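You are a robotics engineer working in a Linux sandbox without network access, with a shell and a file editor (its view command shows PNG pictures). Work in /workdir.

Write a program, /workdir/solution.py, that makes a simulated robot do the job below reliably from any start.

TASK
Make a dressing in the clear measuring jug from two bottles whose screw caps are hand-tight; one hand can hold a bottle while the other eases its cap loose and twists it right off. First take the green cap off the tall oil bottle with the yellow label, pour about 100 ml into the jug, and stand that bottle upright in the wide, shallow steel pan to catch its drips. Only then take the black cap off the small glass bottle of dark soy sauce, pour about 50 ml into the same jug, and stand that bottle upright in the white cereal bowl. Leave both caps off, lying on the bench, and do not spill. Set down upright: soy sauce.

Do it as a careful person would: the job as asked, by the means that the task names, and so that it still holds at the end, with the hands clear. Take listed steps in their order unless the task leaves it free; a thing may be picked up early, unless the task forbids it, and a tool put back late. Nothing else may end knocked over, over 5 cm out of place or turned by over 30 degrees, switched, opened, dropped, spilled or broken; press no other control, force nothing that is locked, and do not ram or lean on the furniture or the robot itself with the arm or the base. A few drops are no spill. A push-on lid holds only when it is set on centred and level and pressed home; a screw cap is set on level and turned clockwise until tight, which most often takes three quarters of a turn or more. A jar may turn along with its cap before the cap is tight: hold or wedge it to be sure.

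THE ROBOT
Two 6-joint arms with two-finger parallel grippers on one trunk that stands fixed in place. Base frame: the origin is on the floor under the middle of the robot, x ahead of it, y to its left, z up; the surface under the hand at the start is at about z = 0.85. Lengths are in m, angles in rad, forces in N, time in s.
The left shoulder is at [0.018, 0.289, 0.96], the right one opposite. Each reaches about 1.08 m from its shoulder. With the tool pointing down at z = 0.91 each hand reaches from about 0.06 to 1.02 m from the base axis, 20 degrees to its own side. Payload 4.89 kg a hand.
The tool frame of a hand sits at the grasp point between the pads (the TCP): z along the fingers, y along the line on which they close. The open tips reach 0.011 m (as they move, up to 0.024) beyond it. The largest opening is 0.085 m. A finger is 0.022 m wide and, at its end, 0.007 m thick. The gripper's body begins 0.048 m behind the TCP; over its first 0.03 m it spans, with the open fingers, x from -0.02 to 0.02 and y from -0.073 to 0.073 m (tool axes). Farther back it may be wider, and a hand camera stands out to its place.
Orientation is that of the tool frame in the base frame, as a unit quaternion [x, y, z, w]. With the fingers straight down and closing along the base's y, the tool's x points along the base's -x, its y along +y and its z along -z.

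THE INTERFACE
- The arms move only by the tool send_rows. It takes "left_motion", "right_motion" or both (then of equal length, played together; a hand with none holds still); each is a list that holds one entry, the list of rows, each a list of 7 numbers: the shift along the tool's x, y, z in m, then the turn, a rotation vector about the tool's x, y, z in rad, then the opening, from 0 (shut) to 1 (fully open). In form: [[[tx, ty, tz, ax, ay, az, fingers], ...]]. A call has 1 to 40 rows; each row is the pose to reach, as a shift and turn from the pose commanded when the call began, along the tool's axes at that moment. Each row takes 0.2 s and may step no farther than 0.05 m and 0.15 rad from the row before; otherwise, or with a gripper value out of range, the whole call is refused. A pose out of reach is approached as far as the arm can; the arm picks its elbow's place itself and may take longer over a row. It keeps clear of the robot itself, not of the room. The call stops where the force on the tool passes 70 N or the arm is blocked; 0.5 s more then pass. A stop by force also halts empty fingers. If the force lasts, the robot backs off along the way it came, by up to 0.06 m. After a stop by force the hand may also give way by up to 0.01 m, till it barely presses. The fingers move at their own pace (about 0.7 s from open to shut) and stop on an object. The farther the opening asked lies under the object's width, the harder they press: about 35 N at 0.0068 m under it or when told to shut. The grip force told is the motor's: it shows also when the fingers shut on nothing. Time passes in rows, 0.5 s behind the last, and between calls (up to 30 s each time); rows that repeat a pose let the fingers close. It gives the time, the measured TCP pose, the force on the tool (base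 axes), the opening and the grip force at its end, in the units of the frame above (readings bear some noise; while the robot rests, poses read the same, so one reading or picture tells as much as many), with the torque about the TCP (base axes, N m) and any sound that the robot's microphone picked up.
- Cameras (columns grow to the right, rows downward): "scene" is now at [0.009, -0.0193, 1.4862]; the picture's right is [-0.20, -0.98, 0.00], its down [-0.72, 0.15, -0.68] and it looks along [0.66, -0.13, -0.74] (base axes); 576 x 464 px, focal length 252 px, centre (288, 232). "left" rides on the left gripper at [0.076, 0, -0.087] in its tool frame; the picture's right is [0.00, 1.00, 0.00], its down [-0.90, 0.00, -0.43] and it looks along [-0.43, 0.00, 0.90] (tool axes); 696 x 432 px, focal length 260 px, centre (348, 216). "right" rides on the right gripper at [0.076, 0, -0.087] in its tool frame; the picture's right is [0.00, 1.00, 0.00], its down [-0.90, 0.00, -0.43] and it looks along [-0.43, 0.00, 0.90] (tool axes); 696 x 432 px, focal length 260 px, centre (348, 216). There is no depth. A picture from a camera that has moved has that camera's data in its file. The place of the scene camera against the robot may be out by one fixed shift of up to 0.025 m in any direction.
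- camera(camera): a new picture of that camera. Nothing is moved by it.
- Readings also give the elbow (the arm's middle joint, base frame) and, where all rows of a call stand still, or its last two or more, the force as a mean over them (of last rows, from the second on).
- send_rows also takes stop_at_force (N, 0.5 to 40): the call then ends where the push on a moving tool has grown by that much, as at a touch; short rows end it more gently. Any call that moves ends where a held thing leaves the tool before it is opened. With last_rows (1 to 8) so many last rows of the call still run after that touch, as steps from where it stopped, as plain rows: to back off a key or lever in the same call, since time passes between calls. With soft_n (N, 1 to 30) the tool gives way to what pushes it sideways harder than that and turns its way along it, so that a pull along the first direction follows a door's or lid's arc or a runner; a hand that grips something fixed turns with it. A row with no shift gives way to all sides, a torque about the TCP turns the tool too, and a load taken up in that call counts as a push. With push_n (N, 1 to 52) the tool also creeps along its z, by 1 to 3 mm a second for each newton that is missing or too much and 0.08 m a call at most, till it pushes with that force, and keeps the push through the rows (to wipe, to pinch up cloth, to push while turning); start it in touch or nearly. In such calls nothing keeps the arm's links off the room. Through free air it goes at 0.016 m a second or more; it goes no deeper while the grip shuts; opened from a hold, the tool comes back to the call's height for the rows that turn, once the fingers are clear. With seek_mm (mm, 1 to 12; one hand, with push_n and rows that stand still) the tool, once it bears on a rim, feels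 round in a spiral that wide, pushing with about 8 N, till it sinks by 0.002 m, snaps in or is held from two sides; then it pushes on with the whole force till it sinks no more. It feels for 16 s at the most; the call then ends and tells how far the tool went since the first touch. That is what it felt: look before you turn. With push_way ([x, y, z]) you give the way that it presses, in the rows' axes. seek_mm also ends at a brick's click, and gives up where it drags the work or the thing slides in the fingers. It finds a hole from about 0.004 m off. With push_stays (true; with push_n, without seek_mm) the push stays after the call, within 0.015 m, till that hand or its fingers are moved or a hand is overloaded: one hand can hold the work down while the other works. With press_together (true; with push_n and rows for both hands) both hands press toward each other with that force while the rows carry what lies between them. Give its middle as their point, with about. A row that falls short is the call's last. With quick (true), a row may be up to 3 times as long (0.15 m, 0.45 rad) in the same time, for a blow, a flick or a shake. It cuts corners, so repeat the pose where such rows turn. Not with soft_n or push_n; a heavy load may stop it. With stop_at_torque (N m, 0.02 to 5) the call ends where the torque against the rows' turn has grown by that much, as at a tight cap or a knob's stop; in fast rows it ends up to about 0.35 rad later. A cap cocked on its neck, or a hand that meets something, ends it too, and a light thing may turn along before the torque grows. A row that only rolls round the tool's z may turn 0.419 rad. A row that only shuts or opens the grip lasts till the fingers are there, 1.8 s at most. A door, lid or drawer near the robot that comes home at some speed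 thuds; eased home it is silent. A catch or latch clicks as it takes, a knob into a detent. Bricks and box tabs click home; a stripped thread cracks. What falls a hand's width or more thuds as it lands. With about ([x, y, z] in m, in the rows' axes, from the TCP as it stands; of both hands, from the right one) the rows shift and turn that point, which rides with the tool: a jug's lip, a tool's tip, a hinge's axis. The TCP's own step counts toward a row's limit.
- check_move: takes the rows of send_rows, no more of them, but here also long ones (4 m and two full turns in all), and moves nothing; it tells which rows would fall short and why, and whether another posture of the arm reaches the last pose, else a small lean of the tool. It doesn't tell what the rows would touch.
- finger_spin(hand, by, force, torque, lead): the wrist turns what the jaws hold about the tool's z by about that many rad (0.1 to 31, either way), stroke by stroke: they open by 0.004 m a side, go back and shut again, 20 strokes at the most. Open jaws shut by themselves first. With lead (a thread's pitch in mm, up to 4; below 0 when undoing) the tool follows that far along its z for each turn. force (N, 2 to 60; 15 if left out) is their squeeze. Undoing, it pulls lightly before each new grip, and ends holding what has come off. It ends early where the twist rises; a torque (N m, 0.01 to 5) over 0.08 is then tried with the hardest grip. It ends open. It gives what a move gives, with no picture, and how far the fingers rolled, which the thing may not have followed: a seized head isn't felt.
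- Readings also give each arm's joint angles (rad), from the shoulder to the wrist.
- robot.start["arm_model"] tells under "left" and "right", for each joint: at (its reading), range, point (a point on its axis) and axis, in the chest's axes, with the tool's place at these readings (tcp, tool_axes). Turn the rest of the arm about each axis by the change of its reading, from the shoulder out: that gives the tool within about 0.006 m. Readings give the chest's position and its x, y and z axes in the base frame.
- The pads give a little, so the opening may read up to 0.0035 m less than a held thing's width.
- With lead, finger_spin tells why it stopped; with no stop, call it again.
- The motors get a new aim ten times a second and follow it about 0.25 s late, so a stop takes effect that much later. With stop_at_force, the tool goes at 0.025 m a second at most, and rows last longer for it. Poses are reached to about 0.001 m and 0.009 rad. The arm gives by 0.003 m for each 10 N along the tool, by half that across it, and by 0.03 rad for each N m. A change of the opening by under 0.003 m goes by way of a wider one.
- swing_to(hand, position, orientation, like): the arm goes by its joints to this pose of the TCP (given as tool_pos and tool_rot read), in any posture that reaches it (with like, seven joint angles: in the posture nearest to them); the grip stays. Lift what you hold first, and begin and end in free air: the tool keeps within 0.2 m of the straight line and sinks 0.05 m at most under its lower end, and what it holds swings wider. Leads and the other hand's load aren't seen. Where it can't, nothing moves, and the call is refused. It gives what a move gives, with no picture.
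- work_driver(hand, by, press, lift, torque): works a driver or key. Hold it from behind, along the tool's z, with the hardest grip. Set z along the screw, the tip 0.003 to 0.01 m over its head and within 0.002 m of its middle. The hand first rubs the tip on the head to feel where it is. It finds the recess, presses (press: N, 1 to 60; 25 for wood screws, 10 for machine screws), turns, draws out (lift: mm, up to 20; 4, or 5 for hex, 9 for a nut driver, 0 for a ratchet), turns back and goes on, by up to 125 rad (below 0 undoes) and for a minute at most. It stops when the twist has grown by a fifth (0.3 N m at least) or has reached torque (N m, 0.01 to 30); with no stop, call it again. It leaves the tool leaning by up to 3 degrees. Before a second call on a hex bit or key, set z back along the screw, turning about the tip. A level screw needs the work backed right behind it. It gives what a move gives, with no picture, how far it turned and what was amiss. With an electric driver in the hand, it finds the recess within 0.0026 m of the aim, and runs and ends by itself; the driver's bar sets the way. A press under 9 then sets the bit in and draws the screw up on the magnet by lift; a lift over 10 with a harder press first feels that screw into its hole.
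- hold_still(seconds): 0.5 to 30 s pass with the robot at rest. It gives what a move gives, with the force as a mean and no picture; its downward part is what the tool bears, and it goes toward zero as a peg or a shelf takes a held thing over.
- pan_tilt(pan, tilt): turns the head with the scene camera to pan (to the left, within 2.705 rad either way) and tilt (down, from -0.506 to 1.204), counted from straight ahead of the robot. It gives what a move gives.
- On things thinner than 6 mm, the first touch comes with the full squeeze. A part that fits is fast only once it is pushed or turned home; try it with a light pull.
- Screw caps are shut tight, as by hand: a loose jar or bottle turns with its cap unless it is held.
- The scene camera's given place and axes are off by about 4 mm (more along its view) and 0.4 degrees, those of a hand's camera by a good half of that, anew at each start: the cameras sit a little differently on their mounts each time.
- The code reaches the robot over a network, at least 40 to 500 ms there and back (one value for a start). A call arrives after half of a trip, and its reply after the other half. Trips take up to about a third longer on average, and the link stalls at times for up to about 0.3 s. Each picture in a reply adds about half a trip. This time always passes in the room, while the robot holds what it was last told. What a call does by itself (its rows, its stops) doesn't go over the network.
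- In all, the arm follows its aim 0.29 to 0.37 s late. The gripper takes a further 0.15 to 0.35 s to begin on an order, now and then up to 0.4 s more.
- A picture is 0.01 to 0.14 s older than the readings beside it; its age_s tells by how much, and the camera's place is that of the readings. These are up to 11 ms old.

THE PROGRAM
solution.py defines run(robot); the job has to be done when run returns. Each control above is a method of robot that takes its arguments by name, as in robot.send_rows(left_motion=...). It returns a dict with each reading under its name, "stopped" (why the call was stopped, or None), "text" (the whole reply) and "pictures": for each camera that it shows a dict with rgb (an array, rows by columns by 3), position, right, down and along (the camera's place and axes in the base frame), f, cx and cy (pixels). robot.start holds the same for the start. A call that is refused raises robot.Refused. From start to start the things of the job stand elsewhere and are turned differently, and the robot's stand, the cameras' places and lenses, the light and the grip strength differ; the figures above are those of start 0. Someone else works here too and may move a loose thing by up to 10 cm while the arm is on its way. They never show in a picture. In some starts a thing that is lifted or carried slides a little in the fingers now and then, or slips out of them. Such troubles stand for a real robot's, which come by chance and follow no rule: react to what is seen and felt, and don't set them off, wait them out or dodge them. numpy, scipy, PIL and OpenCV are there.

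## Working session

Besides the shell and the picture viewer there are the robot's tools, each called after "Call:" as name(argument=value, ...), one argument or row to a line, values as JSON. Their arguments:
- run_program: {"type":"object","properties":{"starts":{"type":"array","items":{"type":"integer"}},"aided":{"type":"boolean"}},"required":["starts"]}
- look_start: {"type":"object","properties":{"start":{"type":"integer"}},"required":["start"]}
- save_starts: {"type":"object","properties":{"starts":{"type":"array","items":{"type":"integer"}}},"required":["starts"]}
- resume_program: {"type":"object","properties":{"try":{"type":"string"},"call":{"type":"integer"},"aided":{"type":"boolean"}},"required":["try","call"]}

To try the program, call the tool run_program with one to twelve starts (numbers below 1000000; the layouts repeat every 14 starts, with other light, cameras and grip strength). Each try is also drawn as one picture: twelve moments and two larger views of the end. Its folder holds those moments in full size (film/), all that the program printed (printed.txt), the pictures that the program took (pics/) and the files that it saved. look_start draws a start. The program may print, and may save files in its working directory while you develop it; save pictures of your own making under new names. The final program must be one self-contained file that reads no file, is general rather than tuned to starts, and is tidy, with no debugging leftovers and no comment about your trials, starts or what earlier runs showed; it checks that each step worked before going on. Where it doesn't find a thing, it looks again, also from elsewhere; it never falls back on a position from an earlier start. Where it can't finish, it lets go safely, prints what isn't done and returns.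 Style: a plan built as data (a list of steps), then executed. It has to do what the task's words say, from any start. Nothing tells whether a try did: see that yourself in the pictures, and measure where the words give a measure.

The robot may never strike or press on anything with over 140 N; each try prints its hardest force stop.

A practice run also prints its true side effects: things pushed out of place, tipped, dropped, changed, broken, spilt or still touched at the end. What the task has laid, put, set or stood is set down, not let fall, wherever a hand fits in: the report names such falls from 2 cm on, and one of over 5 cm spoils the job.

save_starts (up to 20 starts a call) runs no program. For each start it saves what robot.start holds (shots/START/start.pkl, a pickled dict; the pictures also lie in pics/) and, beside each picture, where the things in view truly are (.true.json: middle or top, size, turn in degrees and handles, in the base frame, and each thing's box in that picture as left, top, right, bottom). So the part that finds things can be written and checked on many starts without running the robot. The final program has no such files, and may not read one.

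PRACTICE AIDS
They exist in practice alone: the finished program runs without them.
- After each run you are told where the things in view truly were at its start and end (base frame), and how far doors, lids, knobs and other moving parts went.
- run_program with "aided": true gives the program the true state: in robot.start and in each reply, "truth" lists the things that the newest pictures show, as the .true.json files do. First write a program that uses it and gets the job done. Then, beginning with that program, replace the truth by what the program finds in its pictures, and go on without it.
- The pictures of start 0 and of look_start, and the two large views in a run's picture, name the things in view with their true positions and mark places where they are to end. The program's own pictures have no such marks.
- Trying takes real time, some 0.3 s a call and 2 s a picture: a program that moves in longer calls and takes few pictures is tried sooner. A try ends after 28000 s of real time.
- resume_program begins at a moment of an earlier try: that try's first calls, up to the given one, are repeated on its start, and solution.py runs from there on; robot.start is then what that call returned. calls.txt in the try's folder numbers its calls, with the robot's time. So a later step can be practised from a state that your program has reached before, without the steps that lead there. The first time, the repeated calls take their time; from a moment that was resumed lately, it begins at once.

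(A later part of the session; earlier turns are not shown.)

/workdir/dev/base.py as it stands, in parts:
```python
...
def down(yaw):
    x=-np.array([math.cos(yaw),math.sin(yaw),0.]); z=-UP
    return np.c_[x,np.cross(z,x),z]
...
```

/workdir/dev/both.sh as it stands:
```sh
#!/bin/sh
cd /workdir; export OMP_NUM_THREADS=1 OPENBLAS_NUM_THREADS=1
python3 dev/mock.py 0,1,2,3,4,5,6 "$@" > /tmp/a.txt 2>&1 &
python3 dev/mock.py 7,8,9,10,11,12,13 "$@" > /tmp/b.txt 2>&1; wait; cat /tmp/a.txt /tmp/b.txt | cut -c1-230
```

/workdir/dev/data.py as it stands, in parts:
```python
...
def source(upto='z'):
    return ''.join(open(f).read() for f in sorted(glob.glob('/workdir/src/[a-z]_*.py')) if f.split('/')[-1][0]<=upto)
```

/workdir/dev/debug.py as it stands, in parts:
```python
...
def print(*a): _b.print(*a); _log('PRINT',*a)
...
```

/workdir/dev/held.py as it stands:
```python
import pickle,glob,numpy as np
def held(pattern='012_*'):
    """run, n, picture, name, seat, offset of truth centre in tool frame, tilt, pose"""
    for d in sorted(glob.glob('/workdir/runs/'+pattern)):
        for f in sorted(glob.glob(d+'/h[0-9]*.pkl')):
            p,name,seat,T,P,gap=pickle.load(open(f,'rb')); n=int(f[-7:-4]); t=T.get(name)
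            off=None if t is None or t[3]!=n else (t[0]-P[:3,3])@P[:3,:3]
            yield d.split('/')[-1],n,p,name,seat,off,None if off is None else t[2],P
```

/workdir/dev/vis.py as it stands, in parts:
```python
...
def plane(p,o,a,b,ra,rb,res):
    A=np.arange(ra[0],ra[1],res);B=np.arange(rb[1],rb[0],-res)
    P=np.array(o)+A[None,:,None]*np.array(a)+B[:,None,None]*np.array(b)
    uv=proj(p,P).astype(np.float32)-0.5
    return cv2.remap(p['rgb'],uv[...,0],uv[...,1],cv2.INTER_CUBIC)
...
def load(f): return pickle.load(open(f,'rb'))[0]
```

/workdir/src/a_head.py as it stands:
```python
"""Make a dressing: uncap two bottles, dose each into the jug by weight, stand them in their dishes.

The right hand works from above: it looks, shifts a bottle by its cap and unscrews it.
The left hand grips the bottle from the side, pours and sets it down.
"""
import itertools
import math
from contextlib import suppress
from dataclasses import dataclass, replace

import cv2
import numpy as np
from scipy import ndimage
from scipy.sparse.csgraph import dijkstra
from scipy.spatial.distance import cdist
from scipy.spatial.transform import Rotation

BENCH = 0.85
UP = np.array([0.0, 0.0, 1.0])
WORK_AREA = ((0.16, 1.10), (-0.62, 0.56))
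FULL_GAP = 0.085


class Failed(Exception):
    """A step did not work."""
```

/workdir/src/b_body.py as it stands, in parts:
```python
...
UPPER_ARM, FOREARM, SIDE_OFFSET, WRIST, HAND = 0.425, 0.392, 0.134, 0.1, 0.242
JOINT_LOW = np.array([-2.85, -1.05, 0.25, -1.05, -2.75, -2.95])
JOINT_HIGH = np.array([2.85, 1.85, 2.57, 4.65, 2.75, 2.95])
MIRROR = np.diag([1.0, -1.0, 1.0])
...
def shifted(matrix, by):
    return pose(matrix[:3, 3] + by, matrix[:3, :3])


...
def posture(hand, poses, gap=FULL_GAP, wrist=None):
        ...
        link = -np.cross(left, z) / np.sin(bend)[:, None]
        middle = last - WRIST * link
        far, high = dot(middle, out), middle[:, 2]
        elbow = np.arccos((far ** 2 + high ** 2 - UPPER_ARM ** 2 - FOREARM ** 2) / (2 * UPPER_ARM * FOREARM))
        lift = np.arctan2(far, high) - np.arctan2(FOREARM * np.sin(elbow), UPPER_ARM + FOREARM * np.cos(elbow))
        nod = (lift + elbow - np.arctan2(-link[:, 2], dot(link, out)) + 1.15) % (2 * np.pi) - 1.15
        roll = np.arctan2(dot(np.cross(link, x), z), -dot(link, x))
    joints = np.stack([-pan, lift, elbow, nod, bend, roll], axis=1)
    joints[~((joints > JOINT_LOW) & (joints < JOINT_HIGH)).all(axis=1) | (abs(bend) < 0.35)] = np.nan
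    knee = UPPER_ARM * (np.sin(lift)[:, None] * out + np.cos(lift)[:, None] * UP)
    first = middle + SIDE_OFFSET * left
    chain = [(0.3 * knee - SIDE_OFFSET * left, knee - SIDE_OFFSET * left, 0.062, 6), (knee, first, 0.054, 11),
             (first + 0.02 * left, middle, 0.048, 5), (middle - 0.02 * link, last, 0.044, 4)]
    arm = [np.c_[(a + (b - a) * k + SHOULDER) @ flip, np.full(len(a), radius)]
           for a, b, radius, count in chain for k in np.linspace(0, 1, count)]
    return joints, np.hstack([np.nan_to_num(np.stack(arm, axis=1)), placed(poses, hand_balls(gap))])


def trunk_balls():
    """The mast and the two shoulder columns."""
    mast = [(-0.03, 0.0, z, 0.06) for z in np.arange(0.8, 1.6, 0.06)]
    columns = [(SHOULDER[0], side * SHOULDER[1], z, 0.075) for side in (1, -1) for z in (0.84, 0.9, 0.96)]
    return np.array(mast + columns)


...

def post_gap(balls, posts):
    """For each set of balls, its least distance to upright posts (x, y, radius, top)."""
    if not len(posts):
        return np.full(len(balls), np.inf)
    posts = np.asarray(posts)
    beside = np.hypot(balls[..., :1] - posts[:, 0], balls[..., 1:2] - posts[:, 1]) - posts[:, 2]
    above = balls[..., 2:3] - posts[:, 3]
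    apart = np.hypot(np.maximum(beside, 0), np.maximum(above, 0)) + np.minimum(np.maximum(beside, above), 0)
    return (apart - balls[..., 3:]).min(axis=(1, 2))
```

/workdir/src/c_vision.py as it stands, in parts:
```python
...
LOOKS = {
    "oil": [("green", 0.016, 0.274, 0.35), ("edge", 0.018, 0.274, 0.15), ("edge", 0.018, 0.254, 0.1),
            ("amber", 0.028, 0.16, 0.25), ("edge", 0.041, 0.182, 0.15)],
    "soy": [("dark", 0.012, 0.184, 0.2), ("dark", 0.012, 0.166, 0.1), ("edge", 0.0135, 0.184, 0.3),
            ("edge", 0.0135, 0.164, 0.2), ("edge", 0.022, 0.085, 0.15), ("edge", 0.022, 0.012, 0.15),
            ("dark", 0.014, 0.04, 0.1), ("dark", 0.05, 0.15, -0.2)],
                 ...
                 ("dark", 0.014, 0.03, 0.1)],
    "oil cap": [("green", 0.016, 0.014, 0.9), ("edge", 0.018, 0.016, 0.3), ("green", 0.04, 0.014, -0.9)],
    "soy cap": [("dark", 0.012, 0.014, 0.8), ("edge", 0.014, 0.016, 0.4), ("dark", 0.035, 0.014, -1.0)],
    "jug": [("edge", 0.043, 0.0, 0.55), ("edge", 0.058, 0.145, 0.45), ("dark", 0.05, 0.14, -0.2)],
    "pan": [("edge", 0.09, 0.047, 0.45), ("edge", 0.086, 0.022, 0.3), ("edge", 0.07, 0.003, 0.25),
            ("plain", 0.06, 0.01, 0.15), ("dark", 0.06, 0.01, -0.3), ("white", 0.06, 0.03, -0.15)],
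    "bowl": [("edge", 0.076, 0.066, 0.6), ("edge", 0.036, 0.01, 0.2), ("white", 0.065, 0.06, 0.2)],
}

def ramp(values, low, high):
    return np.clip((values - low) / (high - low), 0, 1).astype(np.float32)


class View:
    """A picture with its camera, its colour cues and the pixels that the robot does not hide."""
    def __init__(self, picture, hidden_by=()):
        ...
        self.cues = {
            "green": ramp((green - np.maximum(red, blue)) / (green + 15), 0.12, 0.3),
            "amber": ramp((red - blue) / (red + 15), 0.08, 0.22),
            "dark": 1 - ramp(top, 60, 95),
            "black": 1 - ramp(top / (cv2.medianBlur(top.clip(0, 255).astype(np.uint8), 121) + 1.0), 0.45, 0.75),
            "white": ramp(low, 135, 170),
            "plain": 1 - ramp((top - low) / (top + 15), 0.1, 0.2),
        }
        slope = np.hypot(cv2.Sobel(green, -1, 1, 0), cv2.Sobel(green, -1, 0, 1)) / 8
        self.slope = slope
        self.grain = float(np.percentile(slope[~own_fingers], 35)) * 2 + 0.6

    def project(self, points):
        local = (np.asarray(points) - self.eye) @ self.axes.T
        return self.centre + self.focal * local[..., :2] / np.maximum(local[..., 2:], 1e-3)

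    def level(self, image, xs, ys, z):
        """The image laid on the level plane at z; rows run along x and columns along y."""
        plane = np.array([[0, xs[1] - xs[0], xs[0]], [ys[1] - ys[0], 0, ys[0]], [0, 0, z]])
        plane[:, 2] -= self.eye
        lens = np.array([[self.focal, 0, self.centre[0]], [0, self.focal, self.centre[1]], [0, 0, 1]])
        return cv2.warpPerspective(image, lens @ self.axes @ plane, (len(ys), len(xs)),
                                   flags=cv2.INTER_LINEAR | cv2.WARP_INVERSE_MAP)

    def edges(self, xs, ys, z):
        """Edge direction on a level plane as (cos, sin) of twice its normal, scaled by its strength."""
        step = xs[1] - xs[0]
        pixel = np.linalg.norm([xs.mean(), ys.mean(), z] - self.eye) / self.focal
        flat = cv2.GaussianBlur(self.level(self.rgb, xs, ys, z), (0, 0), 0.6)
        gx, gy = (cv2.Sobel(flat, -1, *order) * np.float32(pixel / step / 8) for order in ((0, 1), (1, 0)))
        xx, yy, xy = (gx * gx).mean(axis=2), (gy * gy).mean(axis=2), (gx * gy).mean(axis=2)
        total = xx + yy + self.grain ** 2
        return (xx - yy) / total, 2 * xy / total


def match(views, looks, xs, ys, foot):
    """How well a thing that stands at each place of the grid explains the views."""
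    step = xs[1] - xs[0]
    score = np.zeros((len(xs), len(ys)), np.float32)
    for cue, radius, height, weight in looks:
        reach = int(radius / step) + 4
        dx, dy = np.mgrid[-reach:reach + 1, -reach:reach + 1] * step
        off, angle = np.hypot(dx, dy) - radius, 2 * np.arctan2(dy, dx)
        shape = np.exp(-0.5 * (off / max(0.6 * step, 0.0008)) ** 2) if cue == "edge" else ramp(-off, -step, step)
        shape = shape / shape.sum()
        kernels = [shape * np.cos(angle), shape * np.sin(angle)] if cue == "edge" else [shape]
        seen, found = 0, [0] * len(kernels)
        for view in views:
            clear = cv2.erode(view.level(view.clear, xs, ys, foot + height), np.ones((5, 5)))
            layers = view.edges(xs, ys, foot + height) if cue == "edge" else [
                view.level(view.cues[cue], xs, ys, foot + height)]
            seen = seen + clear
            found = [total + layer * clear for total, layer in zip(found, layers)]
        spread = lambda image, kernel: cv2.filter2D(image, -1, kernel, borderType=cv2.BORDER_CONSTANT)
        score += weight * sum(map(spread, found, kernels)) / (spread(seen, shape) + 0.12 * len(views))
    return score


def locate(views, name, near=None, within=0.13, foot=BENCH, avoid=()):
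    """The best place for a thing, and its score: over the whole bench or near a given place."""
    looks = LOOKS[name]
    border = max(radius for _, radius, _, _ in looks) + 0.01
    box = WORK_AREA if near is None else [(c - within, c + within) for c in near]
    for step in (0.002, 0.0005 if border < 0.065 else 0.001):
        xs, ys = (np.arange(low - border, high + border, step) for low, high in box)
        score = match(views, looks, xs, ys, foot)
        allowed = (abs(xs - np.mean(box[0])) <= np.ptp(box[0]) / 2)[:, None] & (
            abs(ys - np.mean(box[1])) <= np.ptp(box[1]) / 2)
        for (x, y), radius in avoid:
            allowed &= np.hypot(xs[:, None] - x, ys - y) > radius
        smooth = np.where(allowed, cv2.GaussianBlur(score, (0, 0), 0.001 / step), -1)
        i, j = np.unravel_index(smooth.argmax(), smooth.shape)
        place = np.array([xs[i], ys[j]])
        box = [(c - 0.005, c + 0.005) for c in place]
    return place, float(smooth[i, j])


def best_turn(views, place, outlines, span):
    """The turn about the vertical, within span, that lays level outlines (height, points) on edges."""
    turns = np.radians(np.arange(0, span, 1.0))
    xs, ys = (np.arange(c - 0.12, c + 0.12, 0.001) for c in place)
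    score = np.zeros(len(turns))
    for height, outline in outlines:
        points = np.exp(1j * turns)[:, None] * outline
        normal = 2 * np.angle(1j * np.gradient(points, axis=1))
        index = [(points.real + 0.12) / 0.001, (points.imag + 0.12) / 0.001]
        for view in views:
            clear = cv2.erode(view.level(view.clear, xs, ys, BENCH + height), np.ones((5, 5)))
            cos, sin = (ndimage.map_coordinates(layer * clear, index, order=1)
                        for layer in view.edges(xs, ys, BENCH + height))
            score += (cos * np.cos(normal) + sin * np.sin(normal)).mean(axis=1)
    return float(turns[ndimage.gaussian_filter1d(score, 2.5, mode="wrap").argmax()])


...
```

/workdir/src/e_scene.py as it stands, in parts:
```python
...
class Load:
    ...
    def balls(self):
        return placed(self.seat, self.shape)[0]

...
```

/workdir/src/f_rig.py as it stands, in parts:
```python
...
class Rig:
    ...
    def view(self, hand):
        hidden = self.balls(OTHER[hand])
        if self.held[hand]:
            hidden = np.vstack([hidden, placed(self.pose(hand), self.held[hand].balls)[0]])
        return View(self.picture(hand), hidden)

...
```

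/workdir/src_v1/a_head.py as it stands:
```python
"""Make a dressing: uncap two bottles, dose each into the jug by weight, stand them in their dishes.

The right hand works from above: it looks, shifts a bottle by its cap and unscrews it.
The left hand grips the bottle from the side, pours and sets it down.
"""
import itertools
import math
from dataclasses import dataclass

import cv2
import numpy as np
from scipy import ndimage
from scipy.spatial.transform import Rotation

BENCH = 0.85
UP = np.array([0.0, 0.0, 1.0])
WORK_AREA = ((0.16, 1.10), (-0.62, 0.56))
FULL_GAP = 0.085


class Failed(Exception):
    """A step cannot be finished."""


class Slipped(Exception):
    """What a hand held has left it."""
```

```bash
cd /workdir; python3 - <<'E'
import pickle
s=pickle.load(open('shots/0/start.pkl','rb'))
m=s['arm_model']['right']
for j in (m['joints'] if isinstance(m,dict) and 'joints' in m else m): print(j if not isinstance(j,dict) else (j.get('name'),j['range']))
E
sh dev/both.sh "[0]" 0
```

```text
at
range
point
axis
slides
tcp
tool_axes
0 0 OK 692s cpu 12 ml 99 50  room 0.031 oil>57,-7 p21/30 b-72/27
1 0 OK 752s cpu 15 ml 100 48  room 0.038 oil>63,-1 p-6/53 b-63/45
2 0 OK 764s cpu 15 ml 101 54  room 0.030 oil>60,2 p-12/54 soy>51,17 b-45/76
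3 0 OK 695s cpu 12 ml 93 51  room 0.035 oil>54,2 p-15/49 soy>42,-1 b-45/41
4 0 OK 692s cpu 13 ml 96 48  room 0.035 p12/50 soy>51,26 b-66/19
5 0 OK 716s cpu 17 ml 97 50  room 0.057 oil>57,2 p15/50 soy>51,26 b-57/23
6 0 OK 780s cpu 14 ml 99 51  room 0.039 oil>54,5 p3/57 soy>51,26 b-54/51
7 0 OK 760s cpu 15 ml 92 50  room 0.031 oil>57,-1 p6/52 soy>51,14 b-66/13 soy>72,-26
8 0 OK 731s cpu 16 ml 100 51  room 0.032 oil>63,5 p45/40 soy>51,23 b-60/45
9 0 OK 688s cpu 17 ml 100 45  room 0.031 oil>60,5 p9/52 soy>51,23 b-48/49
10 0 OK 759s cpu 19 ml 104 45  room 0.032 oil>60,5 p9/51 soy>51,23 b-66/15 soy>67,-17
11 0 OK 695s cpu 12 ml 101 53  room 0.030 oil>51,-1 p15/52 b-45/56
12 0 OK 748s cpu 13 ml 100 52  room 0.031 oil>60,2 p-3/57 soy>51,17 b-84/22
13 0 OK 669s cpu 14 ml 95 47  room 0.033 oil>66,-10 p-27/47 soy>51,23 b-78/19
```

```bash
cd /workdir; python3 - <<'E'
import pickle
s=pickle.load(open('shots/0/start.pkl','rb'))
print(s['arm_model']['left']['range'])
E
tail -n +16 /tmp/tr1.txt | cut -c1-420; grep -h -E "locate (jug|pan|bowl) 1" runs/012_*/log.txt | awk '{print $4, $0}' | sed -E 's/\[[^]]*\]//' | awk '{a[$1]=a[$1]" "$7} END{for(k in a) print k,a[k]}'
```

```text
[[-2.96706, 2.96706], [-1.65806, 1.95477], [0.0, 0.0], [0.03491, 2.86234], [-1.15192, 4.76475], [-2.96706, 2.96706], [-3.05433, 3.05433]]
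pan  0.57 0.59 0.57 0.59 0.64 0.59 0.69 0.64 0.65 0.68 0.63 0.60 0.69 0.71 0.37 0.38 0.38 0.35 0.35 0.37 0.15 0.36 0.62 0.56 0.40 0.47 0.26
jug  0.55 0.32 0.32 0.32 0.50 0.40 0.39 0.37 0.53 0.47 0.48 0.44 0.59 0.37 0.36 0.35 0.49 0.36 0.31 0.34 0.52 0.35 0.35 0.34 0.50 0.38 0.31 0.34 0.54 0.41 0.40 0.40 0.45 0.43 0.40 0.41 0.54 0.40 0.41 0.40 0.45 0.40 0.37 0.38 0.53 0.43 0.44 0.43 0.55 0.40 0.35 0.37 0.44 0.36 0.37 0.35 0.58 0.41 0.40 0.39 0.48 0.36 0.36 0.34 0.55 0.37 0.37 0.37 0.38 0.43 0.35 0.35 0.57 0.38 0.37 0.37 0.50 0.39 0.36 0.41
bowl  0.74 0.69 0.67 0.70 0.64 0.64 0.74 0.73 0.73 0.75 0.74 0.76 0.73 0.76 0.73 0.70 0.69
```

```bash
cd /workdir; for d in runs/012_*; do echo "${d: -2}: $(grep -E "spot" $d/log.txt | head -3 | awk '{printf "%s %s %s %s %s|", $4,$5,$6,$7,""}')  $(grep -A2 "STEP lay" $d/log.txt | grep route | sed -E 's/.*route right//; s/room.*//' | tr '\n' '|') $(grep -m1 'locate jug' $d/log.txt | sed -E 's/.*jug 6//; s/0\.[0-9]+ err.*//')"; done; sed -n '/STEP lay/,+12p' runs/012_start14/log.txt | head -16 | cut -c1-160
```

```text
14: [ 0.57 -0.07] -20 |[ 0.566 -0.07 ] |   [ 0.415 -0.45   0.907] 4 top 1.14 | [ 0.327 -0.275  1.124] 1 top 1.12 | [ 0.334 -0.326  1.124] 1 top 1.12 | [ 0.334 -0.326  1.124] 1 top 1.12 |  [ 0.47  -0.243] 
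15: [ 0.63 -0.01] 10 |[ 0.631 -0.009] -5 |[0.45 0.17] 0 1.3s |   [ 0.34  -0.15   0.907] 2 top 1.10 | [0.563 0.175 0.907] 2 top 1.06 |  [ 0.501 -0.306] 
16: [0.6 0.02] 0 0.8s |[0.603 0.019] -1 0.8s |[0.51 0.17] 0 1.6s |   [ 0.44  -0.175  0.907] 2 top 1.17 |  [ 0.524 -0.358] 
17: [0.54 0.02] -50 1.1s |[0.54 0.02] -51 0.8s |[ 0.42 -0.01] -30 |   [ 0.4   -0.1    0.907] 2 top 1.12 | [ 0.49  -0.025  0.907] 2 top 1.06 |  [ 0.454 -0.301] 
18: [0.615 0.09 ] -3 |[0.51 0.26] 20 1.2s |[0.513 0.257] 20 1.2s |   [ 0.64  -0.1    0.907] 2 top 1.15 | [0.615 0.175 0.907] 2 top 1.06 |  [ 0.543 -0.259] 
19: [0.57 0.02] -10 0.7s |[0.571 0.018] -11 0.9s |[0.51 0.26] 20 1.9s |   [ 0.465 -0.375  0.907] 6 top 1.18 | [0.54  0.075 0.907] 2 top 1.03 |  [ 0.463 -0.168] 
20: [0.54 0.05] -20 1.2s |[0.541 0.051] -20 0.9s |[0.51 0.26] 20 1.6s |   [ 0.34  -0.075  0.907] 2 top 1.15 | [0.615 0.2   0.907] 2 top 1.10 |  [ 0.515 -0.132] 
21: [ 0.57 -0.01] -60 |[ 0.57 -0.01] -60 |[ 0.571 -0.009] -60 |   [ 0.365 -0.075  0.907] 2 top 1.15 |  [ 0.513 -0.192] 
22: [0.63 0.05] 10 0.9s |[0.628 0.05 ] 8 |[0.51 0.23] 10 2.1s |   [ 0.49  -0.375  0.907] 6 top 1.22 | [0.64  0.225 0.907] 2 top 1.10 |  [ 0.528 -0.179] 
23: [0.6 0.05] 10 0.8s |[0.6 0.05] 10 0.9s |[0.599 0.051] 9 1.4s |   [ 0.59  -0.15   0.907] 2 top 1.17 | [0.59  0.1   0.907] 2 top 1.08 |  [ 0.523 -0.352] 
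24: [0.57 0.08] 10 1.0s |[0.57 0.08] 10 0.7s |[0.57 0.079] 3 0.7s |   [ 0.565 -0.325  0.907] 6 top 1.25 | [0.565 0.15  0.907] 2 top 1.06 |  [ 0.466 -0.162] 
25: [ 0.51 -0.01] -20 |[ 0.514 -0.011] -20 |[0.482 0.232] 10 1.5s |   [ 0.34  -0.15   0.907] 2 top 1.17 | [0.59  0.15  0.907] 2 top 1.06 |  [ 0.476 -0.281] 
 145.0 #66 STEP lay the green cap on the bench
 145.0 #66   > put_aside
 145.0 #66    route right [ 0.415 -0.45   0.907] 4 top 1.14 room 0.007 0.1s
 159.4 #68    stop send_rows right [0.279, -0.3028, 1.0321] [0.2, -0.3, 0.1] 0.0 stopped in row 16 (right hand): the held thing left the tool 
 159.4 #68    text: heard: thud
 159.4 #69 PRINT lay the green cap on the bench: the oil cap has slipped out of the right hand
 159.4 #69   > recover
 163.8 #71    fingers right 0.07 0.0699 0.1 [-0.1, 0.5, -0.2]
 166.0 #73 STEP lay the green cap on the bench
 166.0 #73    route right [ 0.327 -0.275  1.124] 1 top 1.12 room 0.111 0.0s
 169.0 #76    locate oil cap 1 [ 0.287 -0.354] 0.55 err [-1.4  2.3] 0.2s
 169.0 #76 PRINT lay the green cap on the bench: the right hand has no clear way
 169.0 #76   > recover
 172.2 #77 STEP lay the green cap on the bench
 172.2 #77    route right [ 0.334 -0.326  1.124] 1 top 1.12 room 0.137 0.0s
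 174.0 #80    locate oil cap 1 [ 0.286 -0.353] 0.42 err [-1.9  2.8] 0.2s
```

View /workdir/start0/pics/000_scene.png

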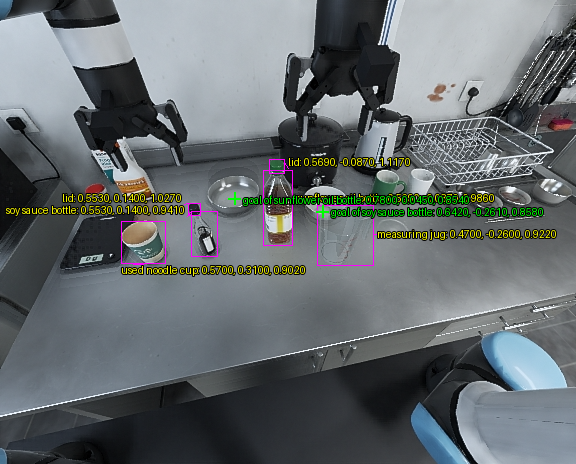

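```bash
cd /workdir; cp -r src src_v2; python3 - <<'E'
import re
def sub(path, old, new):
    s=open(path).read(); assert s.count(old)==1,(path,old,s.count(old)); open(path,'w').write(s.replace(old,new))
sub('src/a_head.py','from dataclasses import dataclass, replace','from dataclasses import dataclass')
sub('src/a_head.py','''The right hand works from above: it looks, shifts a bottle by its cap and unscrews it.
The left hand grips the bottle from the side, pours and sets it down.''','''The right hand works from above: it looks, brings a bottle by its cap and unscrews it.
The left hand grips the bottle from the side, pours and sets it down.''')
b='src/b_body.py'
sub(b,'''JOINT_LOW = np.array([-2.85, -1.05, 0.25, -1.05, -2.75, -2.95])
JOINT_HIGH = np.array([2.85, 1.85, 2.57, 4.65, 2.75, 2.95])''','''JOINT_LOW = np.array([-2.88, -1.09, 0.2, -1.08, -2.79, -2.98])
JOINT_HIGH = np.array([2.88, 1.88, 2.57, 4.68, 2.79, 2.98])''')
sub(b,'''    joints[~((joints > JOINT_LOW) & (joints < JOINT_HIGH)).all(axis=1) | (abs(bend) < 0.35)] = np.nan
''','')
sub(b,'''def trunk_balls():''','''def joint_gap(joints):
    """How far the joints are from their ends and the wrist from lying straight, counted as a distance."""
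    margin = np.minimum(np.minimum(joints - JOINT_LOW, JOINT_HIGH - joints).min(axis=1), abs(joints[:, 4]) - 0.31)
    return np.minimum(0.5 * margin, 0.25 * (JOINT_HIGH[2] - joints[:, 2]))


def trunk_balls():''')
sub(b,'''def post_gap(balls, posts):''','''def hidden_share(eye, marks, balls):
    """The share of the marks that the balls hide from an eye."""
    lengths = np.linalg.norm(marks - eye, axis=1, keepdims=True)
    towards = (marks - eye) / lengths @ (balls[:, :3] - eye).T
    nearest = np.clip(towards, 0, lengths)
    apart = ((balls[:, :3] - eye) ** 2).sum(axis=1) - 2 * nearest * towards + nearest ** 2
    return (apart < (balls[:, 3] + 0.01) ** 2).any(axis=1).mean()


def post_gap(balls, posts):''')
c='src/c_vision.py'
s=open(c).read()
a=s.index('    "soy": [("dark"'); e=s.index('    "oil cap": [')
s=s[:a]+'''    "soy": [("edge", 0.0135, 0.184, 0.42), ("edge", 0.0135, 0.164, 0.43), ("edge", 0.022, 0.085, 0.39),
            ("edge", 0.022, 0.05, 0.33), ("edge", 0.022, 0.012, 0.33), ("dark", 0.012, 0.166, 0.34),
            ("amber", 0.035, 0.17, -0.76), ("plain", 0.035, 0.17, -0.39)],
    "open oil": [("edge", 0.011, 0.273, 0.2), ("edge", 0.017, 0.253, 0.7), ("edge", 0.041, 0.16, 0.6),
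                 ("edge", 0.041, 0.132, 0.2), ("edge", 0.041, 0.056, 0.4), ("black", 0.028, 0.16, 0.25),
                 ("black", 0.03, 0.1, 0.1), ("plain", 0.07, 0.12, -0.5)],
    "open soy": [("edge", 0.0075, 0.183, 0.25), ("edge", 0.0135, 0.168, 0.35), ("edge", 0.022, 0.085, 0.3),
                 ("edge", 0.022, 0.012, 0.45), ("green", 0.04, 0.02, -0.5)],
'''+s[e:]
a=s.index('    "pan": [("edge"'); e=s.index('    "bowl": [')
s=s[:a]+'''    "pan": [("edge", 0.094, 0.047, 0.74), ("edge", 0.07, 0.003, 0.41), ("dark", 0.085, 0.045, -1.2),
            ("black", 0.085, 0.045, -1.2), ("white", 0.06, 0.01, 0.2), ("white", 0.06, 0.03, -0.34)],
'''+s[e:]
s=s.replace('''

def ramp(''','''
# Curves (x, y, z in mm; x points away from the holding hand) on the left half of a held bottle.
OUTLINES = {
    "oil": [[(-30, 32, 174), (-26, 34.5, 182), (-25, 33, 191), (-21.5, 28.8, 202), (-19, 22.8, 214), (-7, 19, 226),
             (6, 15, 238)]],
    "soy": [[(-13.5, 0, 164), (-12.5, 5, 164), (-9.5, 9.5, 164)], [(-13.5, 0, 168), (-12.5, 5, 168), (-9.5, 9.5, 168)],
            [(-2, 11, 160), (-2, 11, 135), (-3, 19, 112), (-5, 22, 95)]],
}
EXPECTED, BENEFIT = 0.012, 0.1      # a match this near to where a thing was gets the benefit of the doubt


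def ramp(''',1)
s=s.replace('''        slope = np.hypot(cv2.Sobel(green, -1, 1, 0), cv2.Sobel(green, -1, 0, 1)) / 8
        self.slope = slope
        self.grain = float(np.percentile(slope[~own_fingers], 35)) * 2 + 0.6
''','''        self.slope = np.hypot(cv2.Sobel(green, -1, 1, 0), cv2.Sobel(green, -1, 0, 1)) / 8
        self.grain = float(np.percentile(self.slope[~own_fingers], 35)) * 2 + 0.6
''')
a=s.index('    def edges(self'); e=s.index('def match(')
s=s[:a]+'''    def edges(self, xs, ys, z):
        """The edge directions on a level plane."""
        pixel = np.linalg.norm([xs.mean(), ys.mean(), z] - self.eye) / self.focal
        return edge_field(self.level(self.rgb, xs, ys, z), 0.6, float(self.grain * (xs[1] - xs[0]) / pixel))


def edge_field(rgb, blur, grain):
    """Edges as (cos, sin) of twice their normal's angle from the rows' axis, fading out under the grain."""
    smooth = cv2.GaussianBlur(rgb, (0, 0), blur)
    gx, gy = (cv2.Sobel(smooth, -1, *order) / 8 for order in ((0, 1), (1, 0)))
    xx, yy, xy = (gx * gx).mean(axis=2), (gy * gy).mean(axis=2), (gx * gy).mean(axis=2)
    total = xx + yy + grain ** 2
    return (xx - yy) / total, 2 * xy / total


'''+s[e:]
a=s.index('def locate('); e=s.index('def best_turn(')
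s=s[:a]+'''def locate(views, name, near=None, within=0.14, foot=BENCH, avoid=()):
    """The best place for a thing, and its score: over the whole bench or near a given place."""
    looks = LOOKS[name]
    border = max(radius for _, radius, _, _ in looks) + 0.01

    def best(box, step, favoured=None):
        xs, ys = (np.arange(low - border, high + border, step) for low, high in box)
        score = cv2.GaussianBlur(match(views, looks, xs, ys, foot), (0, 0), 0.001 / step)
        away = lambda place: np.hypot(xs[:, None] - place[0], ys - place[1])
        allowed = (abs(xs - np.mean(box[0])) <= np.ptp(box[0]) / 2)[:, None] & (
            abs(ys - np.mean(box[1])) <= np.ptp(box[1]) / 2)
        for place, radius in avoid:
            allowed &= away(place) > radius
        if favoured is not None:
            score += BENEFIT * (away(favoured) < EXPECTED)
        i, j = np.unravel_index(np.where(allowed, score, -9).argmax(), score.shape)
        return np.array([xs[i], ys[j]]), float(score[i, j])

    rough, _ = best(WORK_AREA if near is None else [(c - within, c + within) for c in near], 0.002, near)
    return best([(c - 0.005, c + 0.005) for c in rough], 0.0005 if border < 0.065 else 0.001)


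'''+s[e:]
s=s.rstrip('\n')+'''


def sag(view, name, where):
    """How far under the pose where the holding hand's camera sees a bottle, and the score of that."""
    field = [cv2.GaussianBlur(layer, (0, 0), 1.0) for layer in edge_field(view.rgb, 0.7, 2.0)]
    shifts = np.array(list(itertools.product((-2, 0, 2, 5), np.arange(-3, 3.1, 0.5), np.arange(-50, 7))))
    found = seen = 0
    for corners, side in itertools.product(OUTLINES[name], (1, -1)):
        curve = ndimage.zoom(np.array(corners, float), (40 / len(corners), 1), order=1) * [1, side, 1]
        pixels = view.project(0.001 * (curve + shifts[:, None]) @ where[:3, :3].T + where[:3, 3])
        cols, rows = np.moveaxis(pixels.astype(np.float32), -1, 0)
        normal = 2 * np.arctan2(-np.gradient(rows, axis=1), np.gradient(cols, axis=1))
        cos, sin = (cv2.remap(layer, cols, rows, cv2.INTER_LINEAR) for layer in field)
        inside = (rows > 2) & (rows < view.centre[1] + 0.3 * view.focal)
        found = found + ((cos * np.cos(normal) + sin * np.sin(normal)) * inside).sum(axis=1)
        seen = seen + inside.sum(axis=1)
    score = found / (seen + 5)
    return -0.001 * shifts[score.argmax(), 2], float(score.max())


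'''
open(c,'w').write(s)
E
cat > dev/tsag.py <<'E'
import sys; sys.path.insert(0,'/workdir/dev')
from held import *; import data,time,collections
exec(data.source('c'))
for name,nom in(('oil',.018),('soy',.006)):
    res=collections.defaultdict(list); t=time.time(); n=0
    for r in held(sys.argv[1] if len(sys.argv)>1 else '012_*'):
        if r[3]!=name or r[5] is None: continue
        B=r[7]@r[4]
        if B[2,2]<.99: continue
        s,sc=sag(View(r[2]),name,B); true=(nom-r[5][0])*1000; n+=1
        far=sag(View(r[2]),name,shifted(B,UP*.065))[1]
        res[r[0][-2:]].append((s*1000-true,true,sc,far))
    print(name,(time.time()-t)/n)
    for k,v in res.items():
        v=np.array(v); print(k,'err',v[:,0].round().astype(int),'true',v[:,1].max().round(),'score',v[:,2].min().round(2),np.median(v[:,2]).round(2),'far',v[:,3].max().round(2))
E
python3 dev/tsag.py; tail -n +16 /tmp/tr1.txt | cut -c1-420
```

```text
oil 0.4395200450245927
14 err [1 3 3 2 2] true 1.0 score 0.49 0.53 far 0.34
15 err [-2 -4 -4 -4 -3 -3 -3] true 9.0 score 0.54 0.64 far 0.34
16 err [1 1 3 2 2 1 2] true 6.0 score 0.53 0.63 far 0.31
17 err [0 1 0 0 0 0 2] true -0.0 score 0.46 0.51 far 0.36
18 err [-3 -4 -3 -4 -4 -4 -5] true 1.0 score 0.42 0.46 far 0.31
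19 err [-2 -1  0  0 -1 -1  0] true -1.0 score 0.48 0.52 far 0.33
20 err [6 5 4 3 3 3 4] true 33.0 score 0.55 0.58 far 0.32
21 err [3 3 1 1 2 1 2] true 1.0 score 0.53 0.61 far 0.33
22 err [-4 -4 -5 -2 -3 -2 -3 -4] true 1.0 score 0.57 0.61 far 0.27
23 err [3 3 5 4 3 4] true 5.0 score 0.47 0.57 far 0.33
24 err [2 0 0 0 1 1 2] true 5.0 score 0.52 0.61 far 0.25
25 err [-2 -2 -2 -1 -2 -1 -2] true -0.0 score 0.46 0.49 far 0.31
soy 0.679449196784727
15 err [-3 -2 -1 -2  3  0  4] true 14.0 score 0.51 0.77 far 0.35
17 err [3 2 0 2 1 1 2] true 1.0 score 0.7 0.74 far 0.56
18 err [ 0  0 -1 -2 -1 -1  0] true 0.0 score 0.69 0.74 far 0.47
19 err [-1 -1 -2 -2 -2 -1 -2] true 1.0 score 0.68 0.73 far 0.39
20 err [7 7 6 7 6 7 7] true -0.0 score 0.63 0.68 far 0.47
22 err [-1 -1 -2 -1 -2 -1 -1] true -1.0 score 0.68 0.73 far 0.42
23 err [6 6 5 5 6 6 7] true -1.0 score 0.68 0.77 far 0.32
24 err [2 3 1 2 2 2 2] true 1.0 score 0.69 0.73 far 0.38
25 err [ 1  0 -1 -1  0  0] true 0.0 score 0.73 0.77 far 0.36
== bowl 136 357s
old true [0.33 0.54 0.57 0.69] false [0.31 0.38 0.4  0.46] wrong 1 err [2.8 5.8] low [('012/20#89', np.float64(0.33)), ('012/15#91', np.float64(0.51)), ('012/17#241', np.float64(0.52))] high [('012/14#66', 0.46), ('012/19#67', 0.43), ('012/16#66', 0.42)]
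full 1.03 true [0.24 0.53 0.58 0.68] false [0.24 0.27 0.28 0.36] wrong 1 err [2.8 5.8] low [('012/20#89', np.float64(0.24)), ('012/20#242', np.float64(0.49)), ('012/16#66', np.float64(0.52))] high [('012/20#18', 0.36), ('012/20#47', 0.32), ('012/19#48', 0.32)]
pruned 1.03 true [0.23 0.53 0.58 0.68] false [0.24 0.27 0.28 0.35] wrong 1 err [2.8 5.8] low [('012/20#89', np.float64(0.23)), ('012/20#242', np.float64(0.49)), ('012/16#66', np.float64(0.52))] high [('012/20#18', 0.35), ('012/20#47', 0.32), ('012/19#48', 0.32)]
'bowl': [('edge', 0.076, 0.066, 0.72), ('edge', 0.036, 0.01, 0.28), ('dark', 0.065, 0.06, -0.31), ('dark', 0.03, 0.01, -0.07), ('white', 0.065, 0.06, 0.38), ('white', 0.03, 0.01, -0.16), ('plain', 0.065, 0.06, -0.03), ('white', 0.1, 0.06, -0.29)]
```

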